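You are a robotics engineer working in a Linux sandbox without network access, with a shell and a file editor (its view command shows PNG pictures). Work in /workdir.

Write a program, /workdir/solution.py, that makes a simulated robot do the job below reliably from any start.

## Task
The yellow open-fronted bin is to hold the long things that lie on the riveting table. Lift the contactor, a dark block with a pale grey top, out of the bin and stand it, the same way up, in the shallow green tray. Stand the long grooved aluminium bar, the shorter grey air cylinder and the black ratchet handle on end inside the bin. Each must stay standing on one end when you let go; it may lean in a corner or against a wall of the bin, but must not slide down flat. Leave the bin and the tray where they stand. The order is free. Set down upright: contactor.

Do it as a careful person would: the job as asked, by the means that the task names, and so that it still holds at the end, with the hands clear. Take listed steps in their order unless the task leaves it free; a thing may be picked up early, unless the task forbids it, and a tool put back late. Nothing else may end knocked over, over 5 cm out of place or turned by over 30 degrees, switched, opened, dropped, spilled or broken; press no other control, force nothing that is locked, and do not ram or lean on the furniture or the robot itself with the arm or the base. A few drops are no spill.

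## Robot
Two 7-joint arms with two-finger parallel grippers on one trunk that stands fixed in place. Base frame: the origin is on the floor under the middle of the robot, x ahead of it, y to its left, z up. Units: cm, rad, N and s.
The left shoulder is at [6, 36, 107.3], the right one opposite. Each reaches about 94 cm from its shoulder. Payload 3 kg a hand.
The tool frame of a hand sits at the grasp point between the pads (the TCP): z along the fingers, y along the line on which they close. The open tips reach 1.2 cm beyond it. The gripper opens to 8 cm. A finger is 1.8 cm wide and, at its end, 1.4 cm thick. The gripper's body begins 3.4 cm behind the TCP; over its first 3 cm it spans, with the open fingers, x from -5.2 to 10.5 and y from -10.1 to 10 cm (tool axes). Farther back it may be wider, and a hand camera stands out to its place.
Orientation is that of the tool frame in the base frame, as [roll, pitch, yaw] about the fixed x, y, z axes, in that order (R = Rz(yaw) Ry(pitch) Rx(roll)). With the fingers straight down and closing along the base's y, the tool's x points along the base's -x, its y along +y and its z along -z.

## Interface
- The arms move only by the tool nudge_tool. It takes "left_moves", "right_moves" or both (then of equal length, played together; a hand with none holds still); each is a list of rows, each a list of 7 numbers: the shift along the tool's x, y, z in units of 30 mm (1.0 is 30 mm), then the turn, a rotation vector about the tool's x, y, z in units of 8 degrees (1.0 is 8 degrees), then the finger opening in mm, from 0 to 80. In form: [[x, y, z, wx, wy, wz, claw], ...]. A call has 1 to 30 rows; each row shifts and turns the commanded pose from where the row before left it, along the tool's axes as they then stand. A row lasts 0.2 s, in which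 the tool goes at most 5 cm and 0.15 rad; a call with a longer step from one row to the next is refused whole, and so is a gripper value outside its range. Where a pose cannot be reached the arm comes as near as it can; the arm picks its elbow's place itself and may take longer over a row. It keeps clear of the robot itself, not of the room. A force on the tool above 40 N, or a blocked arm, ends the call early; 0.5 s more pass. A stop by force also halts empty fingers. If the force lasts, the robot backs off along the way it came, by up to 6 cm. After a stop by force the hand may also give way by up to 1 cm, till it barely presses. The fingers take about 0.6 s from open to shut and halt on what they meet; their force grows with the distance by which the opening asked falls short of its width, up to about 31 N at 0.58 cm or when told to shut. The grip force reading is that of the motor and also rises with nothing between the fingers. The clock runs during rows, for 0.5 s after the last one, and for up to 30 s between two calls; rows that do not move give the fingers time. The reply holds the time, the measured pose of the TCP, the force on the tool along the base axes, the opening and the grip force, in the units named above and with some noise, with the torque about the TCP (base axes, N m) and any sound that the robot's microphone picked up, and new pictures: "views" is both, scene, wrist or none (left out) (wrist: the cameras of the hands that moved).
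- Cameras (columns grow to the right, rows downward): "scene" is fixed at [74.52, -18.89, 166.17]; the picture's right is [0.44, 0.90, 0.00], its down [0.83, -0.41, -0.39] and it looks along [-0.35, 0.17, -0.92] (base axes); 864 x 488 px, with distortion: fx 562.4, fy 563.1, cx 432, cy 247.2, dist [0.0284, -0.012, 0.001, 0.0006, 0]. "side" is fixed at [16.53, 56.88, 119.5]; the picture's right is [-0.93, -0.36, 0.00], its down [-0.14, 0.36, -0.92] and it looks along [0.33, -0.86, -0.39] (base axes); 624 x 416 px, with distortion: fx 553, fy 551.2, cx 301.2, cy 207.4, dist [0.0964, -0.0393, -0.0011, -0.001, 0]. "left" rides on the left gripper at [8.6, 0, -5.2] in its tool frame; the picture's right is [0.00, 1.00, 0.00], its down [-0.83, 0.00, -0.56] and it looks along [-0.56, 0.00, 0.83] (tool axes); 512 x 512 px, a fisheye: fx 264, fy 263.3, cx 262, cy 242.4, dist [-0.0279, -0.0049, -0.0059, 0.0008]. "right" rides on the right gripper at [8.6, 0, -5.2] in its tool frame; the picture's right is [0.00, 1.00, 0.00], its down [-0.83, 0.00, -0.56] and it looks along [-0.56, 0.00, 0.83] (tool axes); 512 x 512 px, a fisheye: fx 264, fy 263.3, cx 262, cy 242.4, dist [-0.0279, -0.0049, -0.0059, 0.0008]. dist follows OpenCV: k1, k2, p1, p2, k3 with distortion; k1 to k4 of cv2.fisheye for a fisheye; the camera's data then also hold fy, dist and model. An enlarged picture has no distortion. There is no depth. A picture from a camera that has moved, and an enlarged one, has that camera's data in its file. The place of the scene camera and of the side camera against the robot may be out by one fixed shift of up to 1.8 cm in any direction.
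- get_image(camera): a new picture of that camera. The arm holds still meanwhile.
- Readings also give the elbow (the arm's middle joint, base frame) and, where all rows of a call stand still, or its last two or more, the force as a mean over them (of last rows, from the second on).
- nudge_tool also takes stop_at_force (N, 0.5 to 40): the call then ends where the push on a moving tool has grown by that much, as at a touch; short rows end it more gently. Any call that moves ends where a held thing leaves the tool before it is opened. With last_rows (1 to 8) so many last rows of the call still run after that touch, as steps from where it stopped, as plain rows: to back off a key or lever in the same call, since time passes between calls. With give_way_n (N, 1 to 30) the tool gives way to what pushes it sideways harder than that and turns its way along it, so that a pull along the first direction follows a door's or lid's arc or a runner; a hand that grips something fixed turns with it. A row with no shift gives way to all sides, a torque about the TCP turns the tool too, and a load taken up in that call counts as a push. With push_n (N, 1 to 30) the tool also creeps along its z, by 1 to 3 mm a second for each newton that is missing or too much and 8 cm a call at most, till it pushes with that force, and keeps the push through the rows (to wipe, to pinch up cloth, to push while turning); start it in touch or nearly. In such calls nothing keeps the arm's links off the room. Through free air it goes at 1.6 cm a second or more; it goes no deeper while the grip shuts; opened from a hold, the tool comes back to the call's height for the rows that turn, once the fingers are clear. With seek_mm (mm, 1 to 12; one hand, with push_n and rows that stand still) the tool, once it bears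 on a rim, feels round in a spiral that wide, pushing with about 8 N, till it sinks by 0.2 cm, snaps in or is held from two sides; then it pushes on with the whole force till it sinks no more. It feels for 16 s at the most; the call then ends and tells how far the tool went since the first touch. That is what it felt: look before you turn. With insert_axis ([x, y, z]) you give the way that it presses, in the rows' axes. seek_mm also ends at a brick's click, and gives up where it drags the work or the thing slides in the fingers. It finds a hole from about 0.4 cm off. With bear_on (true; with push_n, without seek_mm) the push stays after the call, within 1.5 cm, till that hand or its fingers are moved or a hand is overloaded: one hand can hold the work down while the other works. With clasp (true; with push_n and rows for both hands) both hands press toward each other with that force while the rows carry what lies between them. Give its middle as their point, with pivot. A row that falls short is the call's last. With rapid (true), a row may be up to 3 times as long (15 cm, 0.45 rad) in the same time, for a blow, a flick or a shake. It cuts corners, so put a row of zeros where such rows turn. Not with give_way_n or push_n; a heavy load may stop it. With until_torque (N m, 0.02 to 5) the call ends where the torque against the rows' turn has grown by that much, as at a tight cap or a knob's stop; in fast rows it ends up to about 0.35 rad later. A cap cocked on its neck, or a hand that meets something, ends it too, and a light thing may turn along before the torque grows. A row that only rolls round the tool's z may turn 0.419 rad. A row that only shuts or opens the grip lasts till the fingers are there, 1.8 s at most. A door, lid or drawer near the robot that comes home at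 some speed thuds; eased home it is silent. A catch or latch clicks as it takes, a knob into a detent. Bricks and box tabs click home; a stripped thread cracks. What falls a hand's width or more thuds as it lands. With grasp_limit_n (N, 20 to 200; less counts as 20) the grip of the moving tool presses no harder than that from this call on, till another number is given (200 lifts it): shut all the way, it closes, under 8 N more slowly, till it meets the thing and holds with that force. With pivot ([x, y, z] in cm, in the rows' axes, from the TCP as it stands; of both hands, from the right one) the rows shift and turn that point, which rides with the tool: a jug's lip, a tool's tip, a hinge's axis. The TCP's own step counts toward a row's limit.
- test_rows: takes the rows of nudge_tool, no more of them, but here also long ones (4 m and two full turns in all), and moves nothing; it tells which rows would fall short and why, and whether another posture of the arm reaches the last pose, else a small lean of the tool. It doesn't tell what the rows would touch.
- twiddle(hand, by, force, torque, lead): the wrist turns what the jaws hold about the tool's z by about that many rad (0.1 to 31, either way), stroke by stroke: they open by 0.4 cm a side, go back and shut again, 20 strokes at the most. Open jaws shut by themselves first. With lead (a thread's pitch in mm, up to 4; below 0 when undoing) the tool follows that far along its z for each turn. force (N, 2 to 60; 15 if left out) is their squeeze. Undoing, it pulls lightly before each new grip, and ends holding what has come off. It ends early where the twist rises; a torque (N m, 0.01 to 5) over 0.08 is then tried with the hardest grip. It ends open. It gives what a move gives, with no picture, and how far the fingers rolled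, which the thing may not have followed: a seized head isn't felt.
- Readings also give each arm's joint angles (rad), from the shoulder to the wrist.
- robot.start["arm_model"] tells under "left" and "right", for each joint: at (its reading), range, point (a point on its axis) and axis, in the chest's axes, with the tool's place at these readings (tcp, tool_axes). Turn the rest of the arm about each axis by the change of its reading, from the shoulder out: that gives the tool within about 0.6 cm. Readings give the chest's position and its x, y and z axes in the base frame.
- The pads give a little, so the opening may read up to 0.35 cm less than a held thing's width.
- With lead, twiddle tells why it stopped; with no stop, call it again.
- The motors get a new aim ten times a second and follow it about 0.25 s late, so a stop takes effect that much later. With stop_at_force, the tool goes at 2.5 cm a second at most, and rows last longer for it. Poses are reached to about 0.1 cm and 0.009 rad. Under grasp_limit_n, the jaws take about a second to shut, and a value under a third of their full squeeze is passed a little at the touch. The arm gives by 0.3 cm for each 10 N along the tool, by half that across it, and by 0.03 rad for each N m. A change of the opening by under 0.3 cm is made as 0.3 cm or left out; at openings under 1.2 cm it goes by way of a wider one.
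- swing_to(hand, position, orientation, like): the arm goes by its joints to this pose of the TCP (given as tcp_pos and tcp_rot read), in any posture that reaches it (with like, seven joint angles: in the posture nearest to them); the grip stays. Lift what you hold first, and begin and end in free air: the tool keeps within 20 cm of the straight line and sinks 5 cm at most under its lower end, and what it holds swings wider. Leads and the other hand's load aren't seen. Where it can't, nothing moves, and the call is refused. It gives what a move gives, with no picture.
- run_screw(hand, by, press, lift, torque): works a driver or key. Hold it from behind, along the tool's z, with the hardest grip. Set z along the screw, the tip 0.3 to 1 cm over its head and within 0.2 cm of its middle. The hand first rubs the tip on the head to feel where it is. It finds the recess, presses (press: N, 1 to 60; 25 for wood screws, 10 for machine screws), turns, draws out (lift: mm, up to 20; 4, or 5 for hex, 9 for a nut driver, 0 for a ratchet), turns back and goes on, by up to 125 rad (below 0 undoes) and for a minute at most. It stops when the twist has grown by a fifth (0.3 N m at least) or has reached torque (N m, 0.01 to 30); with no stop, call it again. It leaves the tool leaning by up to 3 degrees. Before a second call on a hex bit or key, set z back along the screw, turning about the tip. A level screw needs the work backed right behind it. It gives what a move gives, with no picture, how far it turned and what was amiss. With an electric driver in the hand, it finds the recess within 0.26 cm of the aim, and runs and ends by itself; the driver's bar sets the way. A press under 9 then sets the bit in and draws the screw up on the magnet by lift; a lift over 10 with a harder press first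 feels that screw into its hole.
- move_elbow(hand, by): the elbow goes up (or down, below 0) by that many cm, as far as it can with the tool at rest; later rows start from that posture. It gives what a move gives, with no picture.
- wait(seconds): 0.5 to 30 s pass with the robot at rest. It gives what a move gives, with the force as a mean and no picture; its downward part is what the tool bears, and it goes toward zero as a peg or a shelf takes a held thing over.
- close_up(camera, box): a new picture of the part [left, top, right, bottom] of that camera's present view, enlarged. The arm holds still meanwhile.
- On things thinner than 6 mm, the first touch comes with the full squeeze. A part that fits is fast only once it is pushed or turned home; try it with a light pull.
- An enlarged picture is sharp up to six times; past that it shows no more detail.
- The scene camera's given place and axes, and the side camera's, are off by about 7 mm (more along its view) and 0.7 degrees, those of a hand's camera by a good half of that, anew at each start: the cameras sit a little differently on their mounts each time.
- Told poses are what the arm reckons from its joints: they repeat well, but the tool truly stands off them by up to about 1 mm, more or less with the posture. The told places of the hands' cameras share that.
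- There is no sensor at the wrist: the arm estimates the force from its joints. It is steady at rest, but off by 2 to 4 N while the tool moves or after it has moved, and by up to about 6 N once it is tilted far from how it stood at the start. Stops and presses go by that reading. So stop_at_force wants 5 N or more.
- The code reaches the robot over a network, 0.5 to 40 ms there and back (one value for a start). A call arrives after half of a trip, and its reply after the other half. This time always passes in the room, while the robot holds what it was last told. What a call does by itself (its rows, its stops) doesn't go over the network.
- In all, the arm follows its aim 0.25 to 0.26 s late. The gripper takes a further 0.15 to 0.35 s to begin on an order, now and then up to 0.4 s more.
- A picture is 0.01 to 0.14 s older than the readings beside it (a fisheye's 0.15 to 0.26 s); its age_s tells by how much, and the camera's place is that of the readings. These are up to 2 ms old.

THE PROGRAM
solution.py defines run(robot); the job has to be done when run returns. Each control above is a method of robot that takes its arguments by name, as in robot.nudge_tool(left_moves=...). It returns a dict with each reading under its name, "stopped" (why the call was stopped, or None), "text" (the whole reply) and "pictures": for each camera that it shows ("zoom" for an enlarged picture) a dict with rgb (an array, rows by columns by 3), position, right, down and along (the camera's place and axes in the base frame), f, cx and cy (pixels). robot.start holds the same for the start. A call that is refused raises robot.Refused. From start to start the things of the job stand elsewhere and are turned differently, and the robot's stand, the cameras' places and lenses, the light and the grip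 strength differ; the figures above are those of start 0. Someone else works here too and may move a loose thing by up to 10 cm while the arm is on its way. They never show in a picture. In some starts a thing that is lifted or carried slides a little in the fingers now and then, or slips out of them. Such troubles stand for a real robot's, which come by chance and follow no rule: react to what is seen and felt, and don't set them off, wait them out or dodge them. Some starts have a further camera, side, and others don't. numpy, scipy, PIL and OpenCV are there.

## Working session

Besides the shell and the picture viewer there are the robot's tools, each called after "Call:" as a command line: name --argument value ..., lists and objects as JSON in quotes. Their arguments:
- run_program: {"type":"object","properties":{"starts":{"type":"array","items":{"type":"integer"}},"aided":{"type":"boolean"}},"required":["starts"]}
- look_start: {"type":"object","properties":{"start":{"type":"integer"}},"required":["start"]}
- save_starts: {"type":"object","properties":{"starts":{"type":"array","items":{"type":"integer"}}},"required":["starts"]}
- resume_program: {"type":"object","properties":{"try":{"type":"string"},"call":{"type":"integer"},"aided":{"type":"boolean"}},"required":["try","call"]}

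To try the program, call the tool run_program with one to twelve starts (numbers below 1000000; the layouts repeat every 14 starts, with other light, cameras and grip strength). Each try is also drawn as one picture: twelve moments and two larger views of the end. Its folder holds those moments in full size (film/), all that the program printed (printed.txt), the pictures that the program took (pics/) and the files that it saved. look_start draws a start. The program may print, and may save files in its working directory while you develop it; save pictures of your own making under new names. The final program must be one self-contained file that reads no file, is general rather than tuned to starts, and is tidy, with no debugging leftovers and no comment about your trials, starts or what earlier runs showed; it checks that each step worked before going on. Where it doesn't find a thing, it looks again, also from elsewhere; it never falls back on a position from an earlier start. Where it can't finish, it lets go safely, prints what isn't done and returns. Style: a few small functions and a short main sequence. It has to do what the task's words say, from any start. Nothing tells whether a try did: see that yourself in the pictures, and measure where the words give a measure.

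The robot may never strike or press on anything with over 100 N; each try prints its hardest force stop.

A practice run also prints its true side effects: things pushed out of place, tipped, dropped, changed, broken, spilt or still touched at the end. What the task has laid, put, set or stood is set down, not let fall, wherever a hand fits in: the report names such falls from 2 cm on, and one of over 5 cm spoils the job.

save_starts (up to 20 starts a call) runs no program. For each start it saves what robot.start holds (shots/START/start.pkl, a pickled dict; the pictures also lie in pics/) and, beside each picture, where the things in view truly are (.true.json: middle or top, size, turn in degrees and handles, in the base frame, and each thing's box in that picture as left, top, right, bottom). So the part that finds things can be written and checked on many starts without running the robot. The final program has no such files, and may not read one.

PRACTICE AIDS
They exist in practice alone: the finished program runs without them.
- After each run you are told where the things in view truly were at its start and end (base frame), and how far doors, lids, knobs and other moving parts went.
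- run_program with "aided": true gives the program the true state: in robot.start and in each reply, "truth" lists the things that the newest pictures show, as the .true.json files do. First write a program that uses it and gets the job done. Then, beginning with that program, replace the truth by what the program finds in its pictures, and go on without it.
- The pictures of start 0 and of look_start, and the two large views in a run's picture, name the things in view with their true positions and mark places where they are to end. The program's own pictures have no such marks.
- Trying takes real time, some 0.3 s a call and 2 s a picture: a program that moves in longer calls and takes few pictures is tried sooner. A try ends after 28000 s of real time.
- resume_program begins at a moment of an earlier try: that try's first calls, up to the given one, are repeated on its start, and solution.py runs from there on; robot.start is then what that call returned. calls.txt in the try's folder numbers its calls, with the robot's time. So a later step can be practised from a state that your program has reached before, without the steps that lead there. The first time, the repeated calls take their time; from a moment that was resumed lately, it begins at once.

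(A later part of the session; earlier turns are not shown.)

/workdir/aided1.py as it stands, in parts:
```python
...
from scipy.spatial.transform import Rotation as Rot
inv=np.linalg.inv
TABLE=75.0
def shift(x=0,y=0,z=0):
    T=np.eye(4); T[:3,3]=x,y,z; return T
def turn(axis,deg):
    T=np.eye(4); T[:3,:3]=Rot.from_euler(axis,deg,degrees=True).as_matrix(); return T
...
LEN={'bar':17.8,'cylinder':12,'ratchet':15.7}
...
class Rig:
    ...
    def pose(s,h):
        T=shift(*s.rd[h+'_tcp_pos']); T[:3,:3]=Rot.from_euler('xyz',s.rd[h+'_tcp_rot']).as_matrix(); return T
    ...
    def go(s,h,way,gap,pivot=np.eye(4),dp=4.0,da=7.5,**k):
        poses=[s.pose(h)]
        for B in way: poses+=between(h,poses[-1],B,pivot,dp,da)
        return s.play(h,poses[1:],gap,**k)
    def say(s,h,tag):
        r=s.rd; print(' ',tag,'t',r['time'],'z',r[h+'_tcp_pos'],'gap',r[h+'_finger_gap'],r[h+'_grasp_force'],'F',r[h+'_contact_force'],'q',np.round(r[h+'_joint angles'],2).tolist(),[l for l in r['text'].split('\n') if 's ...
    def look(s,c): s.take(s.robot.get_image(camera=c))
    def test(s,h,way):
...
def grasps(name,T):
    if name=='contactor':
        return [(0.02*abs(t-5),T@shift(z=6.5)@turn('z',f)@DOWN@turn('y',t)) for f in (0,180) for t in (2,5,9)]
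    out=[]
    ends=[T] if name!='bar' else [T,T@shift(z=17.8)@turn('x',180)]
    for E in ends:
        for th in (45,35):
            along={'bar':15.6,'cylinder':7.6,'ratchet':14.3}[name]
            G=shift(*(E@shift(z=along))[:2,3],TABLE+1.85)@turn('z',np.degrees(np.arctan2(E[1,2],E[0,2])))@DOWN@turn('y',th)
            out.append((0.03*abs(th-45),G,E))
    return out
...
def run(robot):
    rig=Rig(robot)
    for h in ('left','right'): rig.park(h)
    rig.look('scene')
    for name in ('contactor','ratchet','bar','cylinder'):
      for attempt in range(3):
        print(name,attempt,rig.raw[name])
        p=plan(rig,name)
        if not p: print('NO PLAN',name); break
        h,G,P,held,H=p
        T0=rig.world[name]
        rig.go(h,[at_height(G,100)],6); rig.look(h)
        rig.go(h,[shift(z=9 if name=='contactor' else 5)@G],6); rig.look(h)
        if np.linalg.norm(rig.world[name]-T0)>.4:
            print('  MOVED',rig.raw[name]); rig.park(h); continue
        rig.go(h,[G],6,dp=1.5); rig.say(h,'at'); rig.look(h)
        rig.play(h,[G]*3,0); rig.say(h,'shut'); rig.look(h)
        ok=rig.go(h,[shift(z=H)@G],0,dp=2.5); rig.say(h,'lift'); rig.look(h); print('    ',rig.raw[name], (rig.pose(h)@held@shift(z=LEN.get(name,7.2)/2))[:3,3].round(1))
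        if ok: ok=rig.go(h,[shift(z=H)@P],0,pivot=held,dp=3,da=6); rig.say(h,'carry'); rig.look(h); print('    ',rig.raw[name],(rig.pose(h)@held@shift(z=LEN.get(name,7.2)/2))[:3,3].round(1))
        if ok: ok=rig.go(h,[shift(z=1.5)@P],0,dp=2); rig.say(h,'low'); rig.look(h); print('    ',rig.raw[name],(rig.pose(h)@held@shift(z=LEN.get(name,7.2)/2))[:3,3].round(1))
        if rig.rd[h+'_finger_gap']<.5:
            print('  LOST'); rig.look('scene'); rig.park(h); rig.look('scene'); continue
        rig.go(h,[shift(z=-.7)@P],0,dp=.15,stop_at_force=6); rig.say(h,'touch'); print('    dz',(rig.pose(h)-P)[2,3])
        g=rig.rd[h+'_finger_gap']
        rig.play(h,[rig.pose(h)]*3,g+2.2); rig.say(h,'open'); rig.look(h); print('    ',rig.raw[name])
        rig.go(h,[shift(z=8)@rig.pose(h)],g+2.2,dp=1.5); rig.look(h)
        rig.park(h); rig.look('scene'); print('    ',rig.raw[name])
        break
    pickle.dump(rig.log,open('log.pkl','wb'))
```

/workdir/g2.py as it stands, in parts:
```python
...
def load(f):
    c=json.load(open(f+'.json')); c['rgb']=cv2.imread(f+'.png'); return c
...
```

Call:
resume_program --try "006_start0" --call 66 --aided true

```text
start 0: the program ran to its end; ended at 99 s after 17 calls; force stops 0; side effects: cylinder is still touched; picture: runs/007_start0/film.png
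truly, at the start (base frame, cm): contactor middle [68.4, 0.5, 79.0], turned -135.0 degrees; done tray top [57.3, -26.3, 75.3], turned -63.0 degrees; air cylinder middle [37.8, -17.1, 76.3], turned 151.0 degrees; bin top [69.8, -0.9, 75.4], turned -135.0 degrees; profile offcut middle [56.0, 10.1, 76.5], turned -135.0 degrees; ratchet handle middle [41.1, -10.7, 76.1], turned -49.0 degrees; spin riveter air valve middle [64.1, -46.2, 81.1], turned to 0.0 degrees (shut 0.0, open 90.0); finished parts tray middle [57.3, -26.3, 76.8], turned -63.0 degrees; stacking bin middle [69.8, -0.9, 81.2], turned -135.0 degrees; insulating tape middle [81.8, 11.1, 75.9], turned -135.0 degrees; spin riveter peening head middle [89.8, -53.0, 98.9], slid to 0.0 (shut 0.0, open 6.0)
truly, at the end (base frame, cm): contactor middle [57.3, -26.3, 78.9], turned 147.0 degrees; done tray top [57.3, -26.3, 75.3], turned -63.0 degrees; air cylinder middle [65.3, 4.3, 81.4], turned -144.0 degrees; bin top [69.8, -0.9, 75.4], turned -135.0 degrees; profile offcut middle [70.4, -5.7, 84.3], turned 150.0 degrees; ratchet handle middle [41.1, -10.7, 76.1], turned -49.0 degrees; stacking bin middle [69.8, -0.9, 81.2], turned -135.0 degrees; insulating tape middle [81.8, 11.1, 75.9], turned -135.0 degrees; finished parts tray middle [57.3, -26.3, 76.8], turned -63.0 degrees; spin riveter air valve middle [64.1, -46.2, 81.1], turned to 0.0 degrees (shut 0.0, open 90.0)
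truly, parts that move: spin riveter air valve turns from 0 (shut) to 90 (open) degrees: 0 at the start, 0 to 0 on the way, 0 at the end; spin riveter peening head slides from 0 (shut) to 60 (open) mm: 0 at the start, 0 to 0 on the way, 0 at the end; spin riveter loading slide slides from 0 (shut) to 140 (open) mm: 0 at the start, 0 to 0 on the way, 0 at the end
[64.86, 4.0, 83.38] [65.2, 3.9, 81.5] 90 [75.4, 87.6] [2.0, 0.8, -1.3]
[64.88, 3.99, 83.89] [65.2, 4.2, 81.4] 90 [75.4, 87.3] [1.1, -0.1, 0.5]
[64.86, 3.96, 84.32] [65.2, 4.2, 81.4] 90 [75.4, 87.3] [0.4, 0.0, 0.2]
[64.91, 4.04, 84.9] [65.2, 4.2, 81.4] 90 [75.4, 87.3] [2.0, 0.0, 0.4]
[64.9, 4.07, 85.36] [65.2, 4.2, 81.4] 90 [75.4, 87.3] [0.7, -0.3, -0.2]
[64.89, 3.96, 85.9] [65.2, 4.3, 81.4] 90 [75.4, 87.4] [1.3, -0.3, 0.0]
[64.89, 4.0, 86.37] [65.2, 4.3, 81.4] 90 [75.4, 87.4] [1.3, 1.1, -0.4]
[64.91, 4.04, 86.84] [65.3, 4.3, 81.4] 90 [75.4, 87.4] [1.3, -0.6, 1.1]
```

```bash
cd /workdir; python3 - <<'E'
s=open('aided1.py').read()
s=s.replace("'cylinder':7.6","'cylinder':7.2")
s=s.replace("ends=[T] if name!='bar' else [T,T@shift(z=17.8)@turn('x',180)]","ends=[T] if name=='cylinder' else [T,T@shift(z=LEN[name])@turn('x',180)]")
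s=s.replace("out.append((0.03*abs(th-45),G,E))","out.append((0.03*abs(th-45)+(1 if name=='ratchet' and E is not T else 0),G,E))")
s=s.replace("g=rig.rd[h+'_finger_gap']\n","g=rig.rd[h+'_finger_gap']+(1.8 if name=='cylinder' else 0)\n")
s=s.replace("rig.go(h,[shift(z=8)@rig.pose(h)],g+2.2,dp=1.5)","rig.go(h,[rig.pose(h)@shift(z=-4),shift(z=6)@rig.pose(h)@shift(z=-4)] if name in LEN else [shift(z=8)@rig.pose(h)],g+2.2,dp=1.5)")
s=s.replace("inv=np.linalg.inv","inv=np.linalg.inv\nLOG=open('log.txt','w')\ndef print(*a): LOG.write(' '.join(map(str,a))+'\\n'); LOG.flush()")
s=s.replace("rig.go(h,[G],6,dp=1.5); rig.say(h,'at'); rig.look(h)","rig.go(h,[G],6,dp=1.5)")
open('aided1.py','w').write(s); open('solution.py','w').write(s)
E
```

```text
(no output)
```

Call:
run_program --starts '[1,2,3,4,5,6,7,8]' --aided true

```text
start 1: the program crashed; ended at 48 s after 33 calls; force stops 0; side effects: none; picture: runs/008_start1/film.png
truly, at the start (base frame, cm): contactor middle [75.0, 14.2, 79.0], turned -135.0 degrees; done tray top [62.1, -10.6, 75.3], turned -143.0 degrees; air cylinder middle [38.1, -6.3, 76.3], turned -115.0 degrees; profile offcut middle [60.6, 22.3, 76.5], turned -125.0 degrees; ratchet handle middle [50.5, 2.1, 76.1], turned -47.0 degrees; finished parts tray middle [62.1, -10.6, 76.8], turned -143.0 degrees; spin riveter air valve middle [64.1, -39.1, 81.1], turned to 0.0 degrees (shut 0.0, open 90.0); stacking bin middle [76.4, 12.8, 81.2], turned -135.0 degrees; insulating tape middle [88.5, 24.8, 75.9], turned -135.0 degrees
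truly, at the end (base frame, cm): contactor middle [62.2, -10.6, 78.9], turned 157.0 degrees; done tray top [62.1, -10.6, 75.3], turned -143.0 degrees; air cylinder middle [38.1, -6.3, 76.3], turned -115.0 degrees; bin top [76.4, 12.8, 75.4], turned -135.0 degrees; profile offcut middle [60.6, 22.3, 76.5], turned -125.0 degrees; ratchet handle middle [50.5, 2.1, 76.1], turned -47.0 degrees; finished parts tray middle [62.1, -10.6, 76.8], turned -143.0 degrees; stacking bin middle [76.4, 12.8, 81.2], turned -135.0 degrees; spin riveter air valve middle [64.1, -39.1, 81.1], turned to 0.0 degrees (shut 0.0, open 90.0)
truly, parts that move: spin riveter air valve turns from 0 (shut) to 90 (open) degrees: 0 at the start, 0 to 0 on the way, 0 at the end
Traceback (most recent call last):
  File "solution.py", line 167, in run
    rig.play(h,[G]*3,0); rig.say(h,'shut'); rig.look(h)
    ~~~~~~~~^^^^^^^^^^^
  File "solution.py", line 90, in play
    s.rd=s.robot.nudge_tool(**{h+'_moves':rows(s.pose(h),poses[i:i+30],gap)},**k)
         ~~~~~~~~~~~~~~~~~~^^^^^^^^^^^^^^^^^^^^^^^^^^^^^^^^^^^^^^^^^^^^^^^^^^^^^^
Refused: row 1 steps farther than a row can; nothing moved

start 2: the program crashed; ended at 104 s after 75 calls; force stops 0; side effects: none; picture: runs/008_start2/film.png
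truly, at the start (base frame, cm): contactor middle [66.3, 10.0, 79.0], turned -135.0 degrees; done tray top [60.5, -15.1, 75.3], turned 34.0 degrees; air cylinder middle [41.8, -18.9, 76.3], turned 117.0 degrees; bin top [67.7, 8.6, 75.4], turned -135.0 degrees; profile offcut middle [54.0, 19.6, 76.5], turned -135.0 degrees; ratchet handle middle [36.6, -0.6, 76.1], turned 32.0 degrees; spin riveter air valve middle [60.6, -42.7, 81.1], turned to 0.0 degrees (shut 0.0, open 90.0); finished parts tray middle [60.5, -15.1, 76.8], turned 34.0 degrees; stacking bin middle [67.7, 8.6, 81.2], turned -135.0 degrees; insulating tape middle [79.8, 20.6, 75.9], turned -135.0 degrees; spin riveter peening head middle [86.3, -49.5, 98.9], slid to 0.0 (shut 0.0, open 6.0)
truly, at the end (base frame, cm): contactor middle [60.6, -15.1, 78.9], turned 154.0 degrees; done tray top [60.5, -15.1, 75.3], turned 34.0 degrees; air cylinder middle [41.8, -18.9, 76.3], turned 117.0 degrees; bin top [67.7, 8.6, 75.4], turned -135.0 degrees; profile offcut middle [68.5, 3.5, 84.3], turned -48.0 degrees; ratchet handle middle [72.7, 8.0, 83.2], turned 132.0 degrees; finished parts tray middle [60.5, -15.1, 76.8], turned 34.0 degrees; spin riveter air valve middle [60.6, -42.7, 81.1], turned to 0.0 degrees (shut 0.0, open 90.0); stacking bin middle [67.7, 8.6, 81.2], turned -135.0 degrees
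truly, parts that move: spin riveter air valve turns from 0 (shut) to 90 (open) degrees: 0 at the start, 0 to 0 on the way, 0 at the end; spin riveter peening head slides from 0 (shut) to 60 (open) mm: 0 at the start, 0 to 0 on the way, 0 at the end; spin riveter loading slide slides from 0 (shut) to 140 (open) mm: 0 at the start, 0 to 0 on the way, 0 at the end
Traceback (most recent call last):
  File "solution.py", line 167, in run
    rig.play(h,[G]*3,0); rig.say(h,'shut'); rig.look(h)
    ~~~~~~~~^^^^^^^^^^^
  File "solution.py", line 90, in play
    s.rd=s.robot.nudge_tool(**{h+'_moves':rows(s.pose(h),poses[i:i+30],gap)},**k)
         ~~~~~~~~~~~~~~~~~~^^^^^^^^^^^^^^^^^^^^^^^^^^^^^^^^^^^^^^^^^^^^^^^^^^^^^^
Refused: row 1 steps farther than a row can; nothing moved

start 3: the program crashed; ended at 55 s after 38 calls; force stops 0; side effects: ratchet is still touched; picture: runs/008_start3/film.png
truly, at the start (base frame, cm): contactor middle [56.1, 11.8, 79.0], turned -45.0 degrees; done tray top [76.4, 6.4, 75.3], turned -140.0 degrees; air cylinder middle [78.1, -17.8, 76.3], turned 44.0 degrees; bin top [57.5, 13.2, 75.4], turned -45.0 degrees; profile offcut middle [43.4, 4.4, 76.5], turned 146.0 degrees; ratchet handle middle [67.6, -11.8, 76.1], turned -127.0 degrees; stacking bin middle [57.5, 13.2, 81.2], turned -45.0 degrees; insulating tape middle [45.5, 25.2, 75.9], turned -45.0 degrees; finished parts tray middle [76.4, 6.4, 76.8], turned -140.0 degrees
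truly, at the end (base frame, cm): contactor middle [74.9, 5.1, 78.9], turned 160.0 degrees; done tray top [76.4, 6.4, 75.3], turned -140.0 degrees; air cylinder middle [78.1, -17.8, 76.3], turned 44.0 degrees; bin top [56.0, 16.8, 75.4], turned -51.0 degrees; profile offcut middle [43.4, 4.4, 76.5], turned 146.0 degrees; ratchet handle middle [57.2, 7.1, 91.9], turned 155.0 degrees; stacking bin middle [56.0, 16.8, 81.2], turned -51.0 degrees; finished parts tray middle [76.4, 6.4, 76.8], turned -140.0 degrees; insulating tape middle [45.5, 25.2, 75.9], turned -45.0 degrees
truly, parts that move: spin riveter air valve turns from 0 (shut) to 90 (open) degrees: 0 at the start, 0 to 0 on the way, 0 at the end; spin riveter peening head slides from 0 (shut) to 60 (open) mm: 0 at the start, 0 to 0 on the way, 0 at the end; spin riveter loading slide slides from 0 (shut) to 140 (open) mm: 0 at the start, 0 to 0 on the way, 0 at the end
Traceback (most recent call last):
  File "solution.py", line 169, in run
    if ok: ok=rig.go(h,[shift(z=H)@P],0,pivot=held,dp=3,da=6); rig.say(h,'carry'); rig.look(h); print('    ',rig.raw[name],(rig.pose(h)@held@shift(z=LEN.get(name,7.2)/2))[:3,3].round(1))
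              ~~~~~~^^^^^^^^^^^^^^^^^^^^^^^^^^^^^^^^^^^^^^^^^
  File "solution.py", line 99, in go
    return s.play(h,poses[1:],gap,**k)
           ~~~~~~^^^^^^^^^^^^^^^^^^^^^
  File "solution.py", line 90, in play
    s.rd=s.robot.nudge_tool(**{h+'_moves':rows(s.pose(h),poses[i:i+30],gap)},**k)
         ~~~~~~~~~~~~~~~~~~^^^^^^^^^^^^^^^^^^^^^^^^^^^^^^^^^^^^^^^^^^^^^^^^^^^^^^
Refused: row 1 steps farther than a row can; nothing moved

start 4: the program crashed; ended at 81 s after 59 calls; force stops 0; side effects: none; picture: runs/008_start4/film.png
truly, at the start (base frame, cm): contactor middle [74.3, 13.5, 79.0], turned -135.0 degrees; done tray top [61.2, -13.9, 75.3], turned -115.0 degrees; air cylinder middle [40.8, -9.0, 76.3], turned 130.0 degrees; profile offcut middle [59.5, 8.3, 76.5], turned 130.0 degrees; ratchet handle middle [47.4, 5.7, 76.1], turned 0.0 degrees; finished parts tray middle [61.2, -13.9, 76.8], turned -115.0 degrees; spin riveter air valve middle [64.1, -39.1, 81.1], turned to 0.0 degrees (shut 0.0, open 90.0); stacking bin middle [75.7, 12.1, 81.2], turned -135.0 degrees; insulating tape middle [87.7, 24.1, 75.9], turned -135.0 degrees
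truly, at the end (base frame, cm): contactor middle [61.1, -14.1, 78.9], turned 155.0 degrees; done tray top [61.2, -13.9, 75.3], turned -115.0 degrees; air cylinder middle [40.8, -9.0, 76.3], turned 130.0 degrees; bin top [75.7, 12.1, 75.4], turned -135.0 degrees; profile offcut middle [59.2, 8.0, 76.5], turned 132.0 degrees; ratchet handle middle [80.7, 11.3, 83.2], turned 77.0 degrees; stacking bin middle [75.7, 12.1, 81.2], turned -135.0 degrees; finished parts tray middle [61.2, -13.9, 76.8], turned -115.0 degrees; spin riveter air valve middle [64.1, -39.1, 81.1], turned to 0.0 degrees (shut 0.0, open 90.0); insulating tape middle [87.7, 24.1, 75.9], turned -135.0 degrees
truly, parts that move: spin riveter air valve turns from 0 (shut) to 90 (open) degrees: 0 at the start, 0 to 0 on the way, 0 at the end; spin riveter peening head slides from 0 (shut) to 60 (open) mm: 0 at the start, 0 to 0 on the way, 0 at the end; spin riveter loading slide slides from 0 (shut) to 140 (open) mm: 0 at the start, 0 to 0 on the way, 0 at the end
Traceback (most recent call last):
  File "solution.py", line 169, in run
    if ok: ok=rig.go(h,[shift(z=H)@P],0,pivot=held,dp=3,da=6); rig.say(h,'carry'); rig.look(h); print('    ',rig.raw[name],(rig.pose(h)@held@shift(z=LEN.get(name,7.2)/2))[:3,3].round(1))
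              ~~~~~~^^^^^^^^^^^^^^^^^^^^^^^^^^^^^^^^^^^^^^^^^
  File "solution.py", line 99, in go
    return s.play(h,poses[1:],gap,**k)
           ~~~~~~^^^^^^^^^^^^^^^^^^^^^
  File "solution.py", line 90, in play
    s.rd=s.robot.nudge_tool(**{h+'_moves':rows(s.pose(h),poses[i:i+30],gap)},**k)
         ~~~~~~~~~~~~~~~~~~^^^^^^^^^^^^^^^^^^^^^^^^^^^^^^^^^^^^^^^^^^^^^^^^^^^^^^
Refused: row 1 steps farther than a row can; nothing moved

start 5: the program ran to its end; ended at 122 s after 89 calls; force stops 0; side effects: none; picture: runs/008_start5/film.png
truly, at the start (base frame, cm): contactor middle [70.8, 10.0, 79.0], turned -135.0 degrees; done tray top [68.6, -13.0, 75.3], turned -136.0 degrees; air cylinder middle [40.5, -19.1, 76.3], turned 145.0 degrees; profile offcut middle [53.4, 16.5, 76.5], turned -137.0 degrees; ratchet handle middle [49.6, -1.9, 76.1], turned -96.0 degrees; spin riveter air valve middle [60.6, -42.7, 81.1], turned to 0.0 degrees (shut 0.0, open 90.0); finished parts tray middle [68.6, -13.0, 76.8], turned -136.0 degrees; stacking bin middle [72.2, 8.6, 81.2], turned -135.0 degrees; spin riveter peening head middle [86.3, -49.5, 98.9], slid to 0.0 (shut 0.0, open 6.0); insulating tape middle [84.2, 20.6, 75.9], turned -135.0 degrees; spin riveter loading slide middle [85.1, -50.6, 79.7], slid to 0.0 (shut 0.0, open 14.0)
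truly, at the end (base frame, cm): contactor middle [67.1, -14.3, 78.9], turned 164.0 degrees; done tray top [68.6, -13.0, 75.3], turned -136.0 degrees; air cylinder middle [67.9, 13.1, 81.4], turned -134.0 degrees; bin top [72.2, 8.6, 75.4], turned -135.0 degrees; profile offcut middle [73.0, 3.7, 84.3], turned -15.0 degrees; ratchet handle middle [77.1, 8.0, 83.2], turned -12.0 degrees; spin riveter air valve middle [60.6, -42.7, 81.1], turned to 0.0 degrees (shut 0.0, open 90.0)
truly, parts that move: spin riveter air valve turns from 0 (shut) to 90 (open) degrees: 0 at the start, 0 to 0 on the way, 0 at the end; spin riveter peening head slides from 0 (shut) to 60 (open) mm: 0 at the start, 0 to 0 on the way, 0 at the end; spin riveter loading slide slides from 0 (shut) to 140 (open) mm: 0 at the start, 0 to 0 on the way, 0 at the end

start 6: the program ran to its end; ended at 94 s after 68 calls; force stops 0; side effects: none; picture: runs/008_start6/film.png
truly, at the start (base frame, cm): contactor middle [69.1, 8.3, 79.0], turned -135.0 degrees; done tray top [57.1, -20.8, 75.3], turned 40.0 degrees; air cylinder middle [32.5, -9.0, 76.3], turned -110.0 degrees; bin top [70.5, 6.9, 75.4], turned -135.0 degrees; profile offcut middle [63.4, 24.9, 76.5], turned -154.0 degrees; ratchet handle middle [46.4, 1.4, 76.1], turned -163.0 degrees; finished parts tray middle [57.1, -20.8, 76.8], turned 40.0 degrees; spin riveter air valve middle [64.1, -39.1, 81.1], turned to 0.0 degrees (shut 0.0, open 90.0); stacking bin middle [70.5, 6.9, 81.2], turned -135.0 degrees; insulating tape middle [82.5, 18.9, 75.9], turned -135.0 degrees; spin riveter peening head middle [89.8, -45.9, 98.9], slid to 0.0 (shut 0.0, open 6.0); spin riveter loading slide middle [88.7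, -47.1, 79.7], slid to 0.0 (shut 0.0, open 14.0)
truly, at the end (base frame, cm): contactor middle [57.2, -20.8, 78.9], turned -50.0 degrees; air cylinder middle [65.9, 11.5, 81.4], turned -135.0 degrees; bin top [70.5, 6.9, 75.4], turned -135.0 degrees; profile offcut middle [71.2, 2.0, 84.3], turned 17.0 degrees; ratchet handle middle [46.4, 1.4, 76.1], turned -163.0 degrees; spin riveter air valve middle [64.1, -39.1, 81.1], turned to 0.0 degrees (shut 0.0, open 90.0); finished parts tray middle [57.1, -20.8, 76.8], turned 40.0 degrees
truly, parts that move: spin riveter air valve turns from 0 (shut) to 90 (open) degrees: 0 at the start, 0 to 0 on the way, 0 at the end; spin riveter peening head slides from 0 (shut) to 60 (open) mm: 0 at the start, 0 to 0 on the way, 0 at the end; spin riveter loading slide slides from 0 (shut) to 140 (open) mm: 0 at the start, 0 to 0 on the way, 0 at the end

start 7: the program crashed; ended at 139 s after 100 calls; force stops 0; side effects: none; picture: runs/008_start7/film.png
truly, at the start (base frame, cm): contactor middle [67.1, 6.3, 79.0], turned -135.0 degrees; done tray top [53.7, -16.4, 75.3], turned 47.0 degrees; air cylinder middle [31.0, -8.4, 76.3], turned 115.0 degrees; bin top [68.5, 4.9, 75.4], turned -135.0 degrees; profile offcut middle [50.9, 13.4, 76.5], turned -122.0 degrees; ratchet handle middle [41.0, -0.5, 76.1], turned 111.0 degrees; finished parts tray middle [53.7, -16.4, 76.8], turned 47.0 degrees; spin riveter air valve middle [64.1, -39.1, 81.1], turned to 0.0 degrees (shut 0.0, open 90.0); stacking bin middle [68.5, 4.9, 81.2], turned -135.0 degrees; insulating tape middle [80.5, 16.9, 75.9], turned -135.0 degrees
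truly, at the end (base frame, cm): contactor middle [53.6, -16.4, 78.9], turned 137.0 degrees; done tray top [53.7, -16.4, 75.3], turned 47.0 degrees; air cylinder middle [31.0, -8.4, 76.3], turned 115.0 degrees; profile offcut middle [69.2, 0.1, 84.3], turned -45.0 degrees; ratchet handle middle [73.5, 4.3, 83.2], turned -45.0 degrees; finished parts tray middle [53.7, -16.4, 76.8], turned 47.0 degrees; spin riveter air valve middle [64.1, -39.1, 81.1], turned to 0.0 degrees (shut 0.0, open 90.0); stacking bin middle [68.5, 4.9, 81.2], turned -135.0 degrees
truly, parts that move: spin riveter air valve turns from 0 (shut) to 90 (open) degrees: 0 at the start, 0 to 0 on the way, 0 at the end
Traceback (most recent call last):
  File "solution.py", line 167, in run
    rig.play(h,[G]*3,0); rig.say(h,'shut'); rig.look(h)
    ~~~~~~~~^^^^^^^^^^^
  File "solution.py", line 90, in play
    s.rd=s.robot.nudge_tool(**{h+'_moves':rows(s.pose(h),poses[i:i+30],gap)},**k)
         ~~~~~~~~~~~~~~~~~~^^^^^^^^^^^^^^^^^^^^^^^^^^^^^^^^^^^^^^^^^^^^^^^^^^^^^^
Refused: row 1 steps farther than a row can; nothing moved

start 8: the program ran to its end; ended at 138 s after 101 calls; force stops 0; side effects: none; picture: runs/008_start8/film.png
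truly, at the start (base frame, cm): contactor middle [79.6, 11.7, 79.0], turned -135.0 degrees; done tray top [63.3, -20.7, 75.3], turned 70.0 degrees; air cylinder middle [40.8, -16.6, 76.3], turned -17.0 degrees; profile offcut middle [67.2, 21.3, 76.5], turned -135.0 degrees; ratchet handle middle [64.5, 2.7, 76.1], turned -117.0 degrees; finished parts tray middle [63.3, -20.7, 76.8], turned 70.0 degrees; spin riveter air valve middle [67.6, -42.7, 81.1], turned to 0.0 degrees (shut 0.0, open 90.0); stacking bin middle [81.0, 10.3, 81.2], turned -135.0 degrees; spin riveter peening head middle [93.3, -49.5, 98.9], slid to 0.0 (shut 0.0, open 6.0)
truly, at the end (base frame, cm): contactor middle [63.3, -20.7, 78.9], turned 130.0 degrees; done tray top [63.3, -20.7, 75.3], turned 70.0 degrees; air cylinder middle [76.5, 14.8, 81.4], turned -135.0 degrees; bin top [81.0, 10.3, 75.4], turned -135.0 degrees; profile offcut middle [81.7, 5.4, 84.3], turned -96.0 degrees; ratchet handle middle [86.0, 9.6, 83.2], turned -100.0 degrees; spin riveter air valve middle [67.6, -42.7, 81.1], turned to 0.0 degrees (shut 0.0, open 90.0); finished parts tray middle [63.3, -20.7, 76.8], turned 70.0 degrees
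truly, parts that move: spin riveter air valve turns from 0 (shut) to 90 (open) degrees: 0 at the start, 0 to 0 on the way, 0 at the end; spin riveter peening head slides from 0 (shut) to 60 (open) mm: 0 at the start, 0 to 0 on the way, 0 at the end; spin riveter loading slide slides from 0 (shut) to 140 (open) mm: 0 at the start, 0 to 0 on the way, 0 at the end
```

```bash
cd /workdir; cat > brief.py <<'E'
import sys,re
for d in sys.argv[1:]:
    print('=====',d)
    for l in open(d+'/log.txt'):
        l=l.rstrip()
        l=re.sub(r"'name': '[a-z ]*', |'size': \[[^\]]*\], |'centre': |'foot_top_z': |'",'',l)
        if re.match(r"\s*(test.*every row|left_|right_|chest|time|left j|right j|dz|low|open|at )",l) or 'as much as was asked' in l: continue
        l=re.sub(r" z \[.*?\]| F \[.*?\]| q \[.*?\]| \[\]",'',l)
        print(l[:190])
E
python3 brief.py runs/008_start1 runs/009_start2 
```

```text
===== runs/008_start1
contactor 0 {[75.0, 14.2, 79.0], yaw: -135.0, tilt: 0, [75.4, 82.6]}
   cand left -2.0 clear 0.8 2.32 stretch 62 61 roll -72 -118
  shut t 15.9 gap 3.41 27.2
  lift t 17.8 gap 3.41 26.6
     {[75.0, 14.3, 92.9], yaw: -135.0, tilt: 0, [89.3, 96.5]} [75.  14.2 93. ]
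  carry t 20.8 gap 3.41 27.0
     {[62.1, -10.5, 92.8], yaw: 157.0, tilt: 0, [89.1, 96.4]} [ 62.1 -10.5  92.8]
     {[62.2, -10.7, 80.4], yaw: 157.0, tilt: 0, [76.8, 84.0]} [ 62.1 -10.7  80.5]
  touch t 26.0 gap 3.41 27.4
     {[62.2, -10.6, 78.9], yaw: 157.0, tilt: 0, [75.3, 82.5]}
     {[62.2, -10.6, 78.9], yaw: 157.0, tilt: 0, [75.3, 82.5]}
ratchet 0 {[50.5, 2.1, 76.1], yaw: -47.0, tilt: 0, [75.0, 77.2]}
   grasp blocked -1.2
   grasp blocked -0.43
   cand left -0.5 clear 0.97 0.72 stretch 38 59 roll -146 17
   SHORT 9.851038672343822 0.004562410237517426 time: 47.0
left hand out of reach, approached as far as the arm can: row 3 (row 3: joint 6 at its end (1 is at the shoulder); short by 2.6 cm and 0.0 rad)
   SHORT 14.321181186644292 0.008023728183961762 time: 47.8
left hand out of reach, approached as far as the arm can: row 1 (row 1: joint 6, 7 at its end (1 is at the shoulder); short by 0.9 cm and 0.017 rad)
===== runs/009_start2Traceback (most recent call last):
  File "/workdir/brief.py", line 4, in <module>
    for l in open(d+'/log.txt'):
             ~~~~^^^^^^^^^^^^^^
FileNotFoundError: [Errno 2] No such file or directory: 'runs/009_start2/log.txt'
```

```bash
cd /workdir; for s in 1 2 3 4 5 6 7 8; do echo "== $s"; grep -n "cand\|SHORT\|out of reach\|STOP\|MOVED\|LOST\|NO PLAN\|fall short\|^[a-z]* [0-9] {" runs/008_start$s/log.txt | grep -v "as much as was" | sed "s/{'name.*'centre'://; s/'size.*//; s/(1 is at the shoulder)//; s/approached as far as the arm can//" | cut -d: -f2- | cut -c1-170; done; grep -A22 SHORT runs/008_start1/log.txt | grep "joint angles" | head -1
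```

```text
== 1
contactor 0  [75.0, 14.2, 79.0], 
   cand left -2.0 clear 0.8 2.32 stretch 62 61 roll -72 -118
ratchet 0  [50.5, 2.1, 76.1], 
   cand left -0.5 clear 0.97 0.72 stretch 38 59 roll -146 17
   SHORT 9.851038672343822 0.004562410237517426 time: 47.0
left hand out of reach, : row 3 (row 3: joint 6 at its end ; short by 2.6 cm and 0.0 rad)
   SHORT 14.321181186644292 0.008023728183961762 time: 47.8
left hand out of reach, : row 1 (row 1: joint 6, 7 at its end ; short by 0.9 cm and 0.017 rad)
== 2
contactor 0  [66.3, 10.0, 79.0], 
   cand left -1.66 clear 0.8 2.32 stretch 56 63 roll -67 -118
ratchet 0  [36.6, -0.6, 76.1], 
   cand left -0.68 clear 0.97 0.72 stretch 43 52 roll -45 23
bar 0  [54.0, 19.6, 76.5], 
   cand left -1.5 clear 0.97 0.53 stretch 40 50 roll -64 27
cylinder 0  [41.8, -18.9, 76.3], 
   cand left -2.24 clear 0.97 1.31 stretch 49 44 roll -141 22
   SHORT 1.6147046755853711 0.12996208283451874 time: 101.6
left hand out of reach, : row 3 (row 3: joint 3 at its end ; short by 1.6 cm and 0.122 rad)
   SHORT 1.0930005972448733 0.010203921454333144 time: 103.3
left hand out of reach, : row 5 (row 5: joint 3, 6 at its end ; short by 1.1 cm and 0.017 rad)
   SHORT 5.412574656790488 0.01767448878167553 time: 104.3
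left hand out of reach, : row 1 (row 1: joint 3, 6 at its end ; short by 0.5 cm and 0.017 rad)
== 3
contactor 0  [56.1, 11.8, 79.0], 
   cand left -1.65 clear 0.8 1.77 stretch 50 64 roll 26 -131
ratchet 0  [67.6, -11.8, 76.1], 
   cand right -0.79 clear 0.97 0.72 stretch 46 54 roll -170 46
== 4
contactor 0  [74.3, 13.5, 79.0], 
   cand left -1.86 clear 0.8 3.3 stretch 62 63 roll -72 -118
ratchet 0  [47.4, 5.7, 76.1], 
   cand left -0.68 clear 0.97 0.72 stretch 34 59 roll -94 18
bar 0  [59.5, 8.3, 76.5], 
   cand left -0.8 clear 0.97 0.44 stretch 40 56 roll -160 22
   SHORT 3.681460696075276 0.009941466716213525 time: 76.4
left hand out of reach, : row 2 (row 2: joint 6, 7 at its end ; short by 1.2 cm and 0.017 rad)
   SHORT 2.6190788386494552 0.016101589382687152 time: 78.0
left hand out of reach, : row 1 (row 1: joint 6, 7 at its end ; short by 2.6 cm and 0.017 rad)
== 5
contactor 0  [70.8, 10.0, 79.0], 
   cand left -1.03 clear 0.8 1.77 stretch 60 68 roll -68 -112
ratchet 0  [49.6, -1.9, 76.1], 
   cand left -1.11 clear 0.72 0.77 stretch 63 56 roll -5 21
bar 0  [53.4, 16.5, 76.5], 
   cand left -1.4 clear 0.97 0.43 stretch 41 54 roll -62 26
cylinder 0  [40.5, -19.1, 76.3], 
   cand left -2.28 clear 0.97 1.31 stretch 49 48 roll -112 20
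== 6
contactor 0  [69.1, 8.3, 79.0], 
   cand left -1.59 clear 0.8 3.3 stretch 62 65 roll 114 -137
ratchet 0  [46.4, 1.4, 76.1], 
NO PLAN ratchet
bar 0  [63.4, 24.9, 76.5], 
   cand left -1.62 clear 0.95 2.07 stretch 67 53 roll 78 27
cylinder 0  [32.5, -9.0, 76.3], 
   cand left -2.28 clear 0.97 1.31 stretch 58 47 roll -4 22
== 7
contactor 0  [67.1, 6.3, 79.0], 
   cand left -2.14 clear 0.8 3.3 stretch 60 59 roll 116 -130
   STOP stopped in row 5 (left hand): the held thing left the tool; the commanded pose is now the measured one 13.8
  LOST
contactor 1  [67.1, 6.6, 79.0], 
   cand left -2.32 clear 0.99 3.3 stretch 58 59 roll -63 -130
ratchet 0  [41.0, -0.5, 76.1], 
   cand right -1.46 clear 0.97 1.09 stretch 55 61 roll -14 91
  MOVED  [40.7, -5.8, 76.1], 
ratchet 1  [40.7, -5.8, 76.1], 
   cand right -0.61 clear 0.55 0.96 stretch 48 60 roll -17 91
  MOVED  [40.6, -8.9, 76.1], 
ratchet 2  [40.6, -8.9, 76.1], 
   cand right -1.23 clear 0.74 1.09 stretch 48 61 roll -19 91
bar 0  [50.9, 13.4, 76.5], 
   cand left -1.5 clear 0.97 0.53 stretch 47 52 roll -43 30
cylinder 0  [31.0, -8.4, 76.3], 
   cand left -2.28 clear 0.97 1.31 stretch 39 46 roll -139 24
   SHORT 10.970497160229838 0.005620307032237412 time: 138.3
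left hand out of reach, : row 3 (row 3: joint 6 at its end ; short by 3.7 cm and 0.0 rad)
   SHORT 15.391012654138681 0.014916696966472784 time: 139.0
left hand out of reach, : row 1 (row 1: joint 6 at its end ; short by 0.9 cm and 0.017 rad)
== 8
contactor 0  [79.6, 11.7, 79.0], 
   cand left -0.64 clear 0.8 2.32 stretch 68 69 roll -72 -140
ratchet 0  [64.5, 2.7, 76.1], 
   cand left -1.16 clear 0.95 0.77 stretch 63 64 roll -37 18
bar 0  [67.2, 21.3, 76.5], 
   cand left -1.5 clear 0.97 0.53 stretch 49 62 roll -71 22
   STOP stopped in row 6 (left hand): the held thing left the tool; the commanded pose is now the measured one 74.8
  LOST
bar 1  [67.1, 21.1, 76.5], 
   cand left -1.5 clear 0.97 0.53 stretch 49 62 roll -72 22
cylinder 0  [40.8, -16.6, 76.3], 
   cand left -1.68 clear 0.95 1.54 stretch 67 55 roll 84 17
left_joint angles: [-0.396, 0.332, 0.963, 2.775, 0.003, -0.578, -3.529]
```

```bash
cd /workdir; for s in 2 3 4 5 6 7 8; do echo "== $s"; python3 brief.py runs/008_start$s | grep -A1 "^  lift\|^  carry" | grep -v "^--" | paste - - | awk '{$1=$1};1' | sed 's/yaw: [-0-9.]*, //' | cut -c1-130; done
```

```text
== 2
lift t 16.9 gap 3.39 42.9 {[66.4, 10.0, 93.1], tilt: 0, [89.5, 96.7]} [66.4 9.9 93. ]
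carry t 19.9 gap 3.39 42.7 {[60.6, -15.1, 92.9], tilt: 0, [89.3, 96.6]} [ 60.6 -15.1 92.9]
lift t 46.9 gap 2.6 42.8 {[36.6, -0.5, 90.1], tilt: 1, [88.9, 91.3]} [36.6 -0.5 90.1]
carry t 52.1 gap 2.6 42.5 {[72.7, 7.7, 97.3], tilt: 91, [89.4, 105.1]} [72.7 7.7 97.3]
lift t 76.3 gap 3.0 43.1 {[54.0, 19.6, 90.4], tilt: 1, [88.8, 92.0]} [54. 19.6 90.4]
carry t 82.0 gap 3.0 43.3 {[68.5, 3.6, 98.3], tilt: 90, [89.4, 107.2]} [68.5 3.7 98.3]
== 3
lift t 13.8 gap 3.4 21.3 {[56.0, 11.8, 92.9], tilt: 0, [89.3, 96.5]} [56.1 11.8 92.9]
carry t 19.7 gap 3.4 21.2 {[74.9, 5.1, 92.9], tilt: 0, [89.3, 96.5]} [74.9 5.2 93. ]
lift t 51.3 gap 2.3 20.9 {[66.5, -13.1, 85.8], tilt: 40, [79.9, 91.7]} [ 67.5 -11.7 90. ]
== 4
lift t 15.7 gap 3.4 36.1 {[74.3, 13.5, 92.9], tilt: 0, [89.3, 96.5]} [74.3 13.5 92.9]
carry t 18.8 gap 3.4 35.8 {[61.4, -13.9, 92.9], tilt: 1, [89.3, 96.6]} [ 61.4 -13.8 92.9]
lift t 46.9 gap 2.6 35.9 {[47.3, 5.7, 90.0], tilt: 0, [88.9, 91.2]} [47.3 5.7 90.1]
carry t 53.0 gap 2.6 36.0 {[80.6, 11.3, 97.4], tilt: 90, [89.6, 105.3]} [80.6 11.4 97.4]
lift t 79.5 gap 0.0 27.9 {[59.2, 8.0, 76.5], tilt: 0, [75.0, 78.0]} [59.4 8.2 90.4]
== 5
lift t 15.4 gap 3.4 28.6 {[70.7, 10.0, 93.0], tilt: 0, [89.4, 96.7]} [70.8 10. 93. ]
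carry t 18.1 gap 3.4 29.3 {[67.2, -14.2, 92.7], tilt: 0, [89.1, 96.4]} [ 67.2 -14.4 92.8]
lift t 43.5 gap 2.32 29.1 {[49.6, -1.9, 90.0], tilt: 0, [88.9, 91.1]} [49.6 -1.9 90. ]
carry t 47.7 gap 2.32 29.1 {[77.1, 7.9, 97.3], tilt: 89, [89.5, 105.2]} [77.1 7.8 97.3]
lift t 70.4 gap 3.0 29.0 {[53.3, 16.5, 90.4], tilt: 0, [88.9, 92.0]} [53.3 16.5 90.5]
carry t 75.5 gap 3.0 28.8 {[73.1, 3.8, 98.4], tilt: 90, [89.5, 107.4]} [73. 3.7 98.3]
lift t 100.8 gap 2.7 28.6 {[40.4, -19.0, 96.1], tilt: 0, [94.8, 97.5]} [ 40.4 -19.1 96.2]
carry t 108.4 gap 2.7 29.5 {[67.8, 13.2, 101.4], tilt: 90, [95.4, 107.4]} [ 67.7 13.1 101.3]
== 6
lift t 14.1 gap 3.4 27.3 {[69.1, 8.3, 93.0], tilt: 1, [89.4, 96.6]} [69.1 8.3 93. ]
carry t 24.4 gap 3.4 27.3 {[57.2, -20.8, 93.0], tilt: 1, [89.3, 96.6]} [ 57. -20.8 92.9]
lift t 49.8 gap 3.0 26.9 {[63.4, 24.9, 90.4], tilt: 0, [88.9, 91.9]} [63.4 24.9 90.4]
carry t 54.3 gap 3.0 27.1 {[71.1, 1.9, 98.4], tilt: 90, [89.5, 107.3]} [71. 1.9 98.4]
lift t 76.9 gap 2.7 27.4 {[32.5, -9.0, 96.3], tilt: 0, [95.0, 97.7]} [32.5 -9. 96.3]
carry t 81.3 gap 2.7 27.3 {[65.8, 11.4, 101.4], tilt: 89, [95.4, 107.4]} [ 65.8 11.3 101.3]
== 7
lift t 13.8 gap 0.0 27.8 {[67.1, 6.6, 79.0], tilt: 0, [75.4, 82.6]} [67.1 6.4 88.5]
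lift t 28.6 gap 3.4 35.1 {[67.1, 6.6, 93.0], tilt: 0, [89.4, 96.6]} [67.1 6.6 93. ]
carry t 32.2 gap 3.4 36.0 {[53.7, -16.4, 92.8], tilt: 0, [89.2, 96.4]} [ 53.7 -16.4 92.8]
lift t 83.8 gap 2.32 35.7 {[40.4, -8.9, 90.1], tilt: 0, [88.9, 91.2]} [40.5 -8.9 90.1]
carry t 89.5 gap 2.32 35.8 {[73.5, 4.2, 97.4], tilt: 90, [89.6, 105.3]} [73.4 4.2 97.4]
lift t 112.6 gap 3.0 35.6 {[50.9, 13.5, 90.5], tilt: 0, [89.0, 92.1]} [50.8 13.4 90.5]
carry t 117.1 gap 3.0 36.2 {[69.0, 0.0, 98.3], tilt: 90, [89.4, 107.3]} [69.1 -0.1 98.5]
== 8
lift t 16.7 gap 3.4 40.8 {[79.6, 11.8, 92.9], tilt: 0, [89.3, 96.6]} [79.6 11.8 92.9]
carry t 20.4 gap 3.4 41.3 {[63.2, -20.6, 92.9], tilt: 1, [89.3, 96.6]} [ 63.2 -20.7 92.9]
lift t 47.6 gap 2.32 41.5 {[64.6, 2.7, 90.0], tilt: 1, [88.8, 91.2]} [64.6 2.7 90.1]
carry t 52.1 gap 2.32 41.2 {[85.8, 9.8, 97.3], tilt: 90, [89.4, 105.1]} [85.8 9.8 97.3]
lift t 74.8 gap 0.0 29.1 {[67.1, 21.1, 76.5], tilt: 0, [75.0, 78.0]} [67.2 21.3 90.5]
lift t 90.9 gap 3.0 41.4 {[67.0, 21.3, 90.6], tilt: 0, [89.0, 92.1]} [67. 21.2 90.5]
carry t 95.8 gap 3.0 41.4 {[81.7, 5.4, 98.3], tilt: 90, [89.4, 107.2]} [81.7 5.3 98.3]
lift t 120.5 gap 2.7 40.8 {[40.8, -16.6, 96.3], tilt: 0, [95.0, 97.7]} [ 40.8 -16.6 96.3]
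carry t 125.4 gap 2.7 40.7 {[76.3, 14.9, 101.3], tilt: 90, [95.3, 107.3]} [ 76.4 14.8 101.3]
```

```bash
cd /workdir; cat > k.py <<'E'
import pickle,numpy as np,glob
from scipy.spatial.transform import Rotation as Rot
S=pickle.load(open('shots/0/start.pkl','rb'))
def fk(h,q,S=S):
    m=S['arm_model'][h]; T=np.eye(4); T[:3,3]=S['chest position']; A=[];P=[]
    for a,p,d in zip(m['axis'],m['point'],np.array(q)-m['at']):
        a=np.array(a); a/=np.linalg.norm(a); A.append(T[:3,:3]@a); P.append(T[:3,:3]@p+T[:3,3])
        D=np.eye(4); D[:3,:3]=Rot.from_rotvec(a*d).as_matrix(); D[:3,3]=p-D[:3,:3]@p; T=T@D
    E=np.eye(4); E[:3,:3]=np.array(m['tool_axes']).T; E[:3,3]=m['tcp']; T=T@E
    A=np.array(A);P=np.array(P)
    return T,np.vstack([np.cross(A,T[:3,3]-P).T/100,A.T])
for s in (5,6,8):
  L=pickle.load(open(f'runs/008_start{s}/log.pkl','rb'))
  for a,b in zip(L,L[1:]):
    for h in ('left','right'):
        pa,pb=np.array(a['rd'][h+'_tcp_pos']),np.array(b['rd'][h+'_tcp_pos'])
        if np.linalg.norm((pa-pb)[:2])<.3 and abs(pa[2]-pb[2])>10:
            q=np.array(a['rd'][h+'_joint angles']); q0=q.copy(); e=np.linalg.norm(fk(h,q)[0][:3,3]-pa)
            for i in range(100): q+=np.linalg.pinv(fk(h,q)[1])@np.r_[(pb-pa)/1e4,0,0,0]
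            J=fk(h,q)[1]; n=np.linalg.svd(J)[2][-1]; n*=np.sign(n[2])
            print(s,round(e,2),round((pb-pa)[2]),q0.round(2),(b['rd'][h+'_joint angles']-q).round(2))
E
python3 k.py
```

```text
5 0.11 14 [ 0.34  0.76  0.07  1.63 -0.29  0.7  -1.75] [-0.    0.01  0.01 -0.01 -0.01  0.01  0.02]
5 0.06 -12 [ 0.48  0.87  0.36  1.12 -0.39  1.06 -2.55] [ 0.   -0.    0.    0.   -0.01 -0.    0.01]
5 0.08 -18 [ 0.59  0.62  0.46  1.41 -0.61  1.7  -0.54] [ 0.01 -0.01 -0.01  0.01  0.01 -0.02 -0.01]
5 0.03 14 [ 0.63  0.95  0.37  1.46 -0.71  1.36 -0.39] [ 0.01 -0.   -0.01  0.    0.   -0.    0.01]
5 0.12 -13 [-0.42  0.67  0.92  1.88  0.23 -0.04 -0.88] [-0.01  0.01  0.    0.   -0.02 -0.    0.02]
5 0.07 -18 [-0.75 -0.62  1.44  2.49 -0.27  0.65 -1.49] [ 0.01 -0.01 -0.01 -0.   -0.   -0.    0.02]
5 0.03 14 [-1.36 -0.94  2.18  2.42 -0.16  0.25 -1.22] [-0.    0.   -0.    0.    0.01 -0.   -0.01]
5 0.15 -13 [-2.   -0.51  2.37  1.79  1.35  0.51 -1.32] [ 0.04 -0.02 -0.06  0.    0.02  0.04  0.02]
5 0.02 -18 [-1.05 -0.45  2.01  2.28 -0.36 -0.06 -2.22] [-0.03  0.03  0.05  0.    0.08 -0.   -0.1 ]
5 0.1 20 [-1.34 -1.04  2.37  2.14 -0.12 -0.45 -2.11] [ 0.   -0.   -0.02 -0.01 -0.08  0.01  0.08]
5 0.09 -18 [-1.84 -0.34  2.15  2.1   1.51  0.52 -1.62] [-0.01  0.01  0.01 -0.   -0.01 -0.01 -0.  ]
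6 0.06 14 [0.26 0.79 0.15 1.57 0.04 0.85 1.13] [-0.    0.   -0.   -0.01  0.01  0.01 -0.01]
6 0.11 -13 [ 0.25  0.92  0.87  1.33 -0.76  1.06 -2.82] [-0.01  0.    0.01 -0.   -0.01  0.01  0.01]
6 0.04 -18 [-0.41  0.87  0.74  1.13 -0.16  1.79  0.72] [ 0.  0. -0. -0.  0.  0. -0.]
6 0.07 14 [-0.37  1.17  0.64  1.2  -0.28  1.45  0.66] [ 0. -0. -0.  0. -0. -0.  0.]
6 0.04 -13 [-0.43  0.65  0.87  1.9  -0.99 -0.07  0.34] [ 0.08 -0.01 -0.09 -0.01 -0.01 -0.03  0.06]
6 0.06 -18 [-1.24 -0.51  2.37  1.76 -0.2   1.57 -0.78] [ 0.01  0.   -0.01  0.   -0.   -0.01  0.01]
6 0.05 20 [-1.34 -0.93  2.48  1.78  0.03  1.19 -0.74] [ 0.01 -0.01 -0.02 -0.01  0.01  0.01 -0.  ]
6 0.05 -18 [-1.93 -0.24  2.33  2.14  1.44  0.39 -1.58] [-0.01  0.    0.01  0.    0.    0.01 -0.  ]
8 0.09 14 [ 0.26  1.02  0.12  1.16 -0.31  0.91 -1.85] [-0.    0.    0.01 -0.   -0.    0.    0.01]
8 0.08 -13 [ 0.5   0.96  0.5   1.01 -0.44  1.11 -3.06] [-0.01 -0.01  0.01  0.02 -0.   -0.02 -0.01]
8 0.05 -18 [ 0.44  0.63  0.44  1.44 -0.82  1.46 -0.97] [-0.01 -0.    0.01  0.01 -0.02 -0.    0.02]
8 0.07 14 [ 0.49  0.98  0.35  1.42 -0.98  1.2  -0.75] [ 0.   -0.01 -0.01  0.01  0.02 -0.02 -0.01]
8 0.08 -18 [-0.52  0.38  1.1   2.1  -1.31  1.15 -1.05] [-0.01  0.01  0.01  0.   -0.    0.01  0.  ]
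8 0.05 14 [-0.23  0.87  0.76  2.   -1.76  1.18 -0.68] [-0.    0.01  0.01 -0.   -0.    0.01 -0.01]
8 0.01 -18 [-0.54  0.38  1.12  2.11 -1.32  1.14 -1.05] [ 0.01 -0.   -0.01 -0.    0.   -0.    0.  ]
8 0.11 14 [-0.24  0.88  0.77  2.01 -1.78  1.19 -0.69] [-0.01  0.01  0.02  0.   -0.   -0.    0.  ]
8 0.05 -12 [-0.45  0.98  1.09  1.49 -0.89  0.44 -0.03] [-0.    0.01  0.01 -0.01 -0.01  0.01  0.02]
8 0.07 -18 [-1.84 -0.84  2.41  1.15  0.74  1.91  0.34] [ 0.   -0.01 -0.01 -0.01  0.01  0.01 -0.  ]
8 0.02 20 [-1.85 -1.16  2.49  1.2   0.87  1.6   0.22] [ 0.01 -0.01 -0.02 -0.    0.01  0.01 -0.  ]
8 0.09 -19 [-2.22 -0.51  2.39  1.84  1.75  0.65 -1.81] [ 0.1  -0.06 -0.12  0.01  0.04  0.06  0.05]
```

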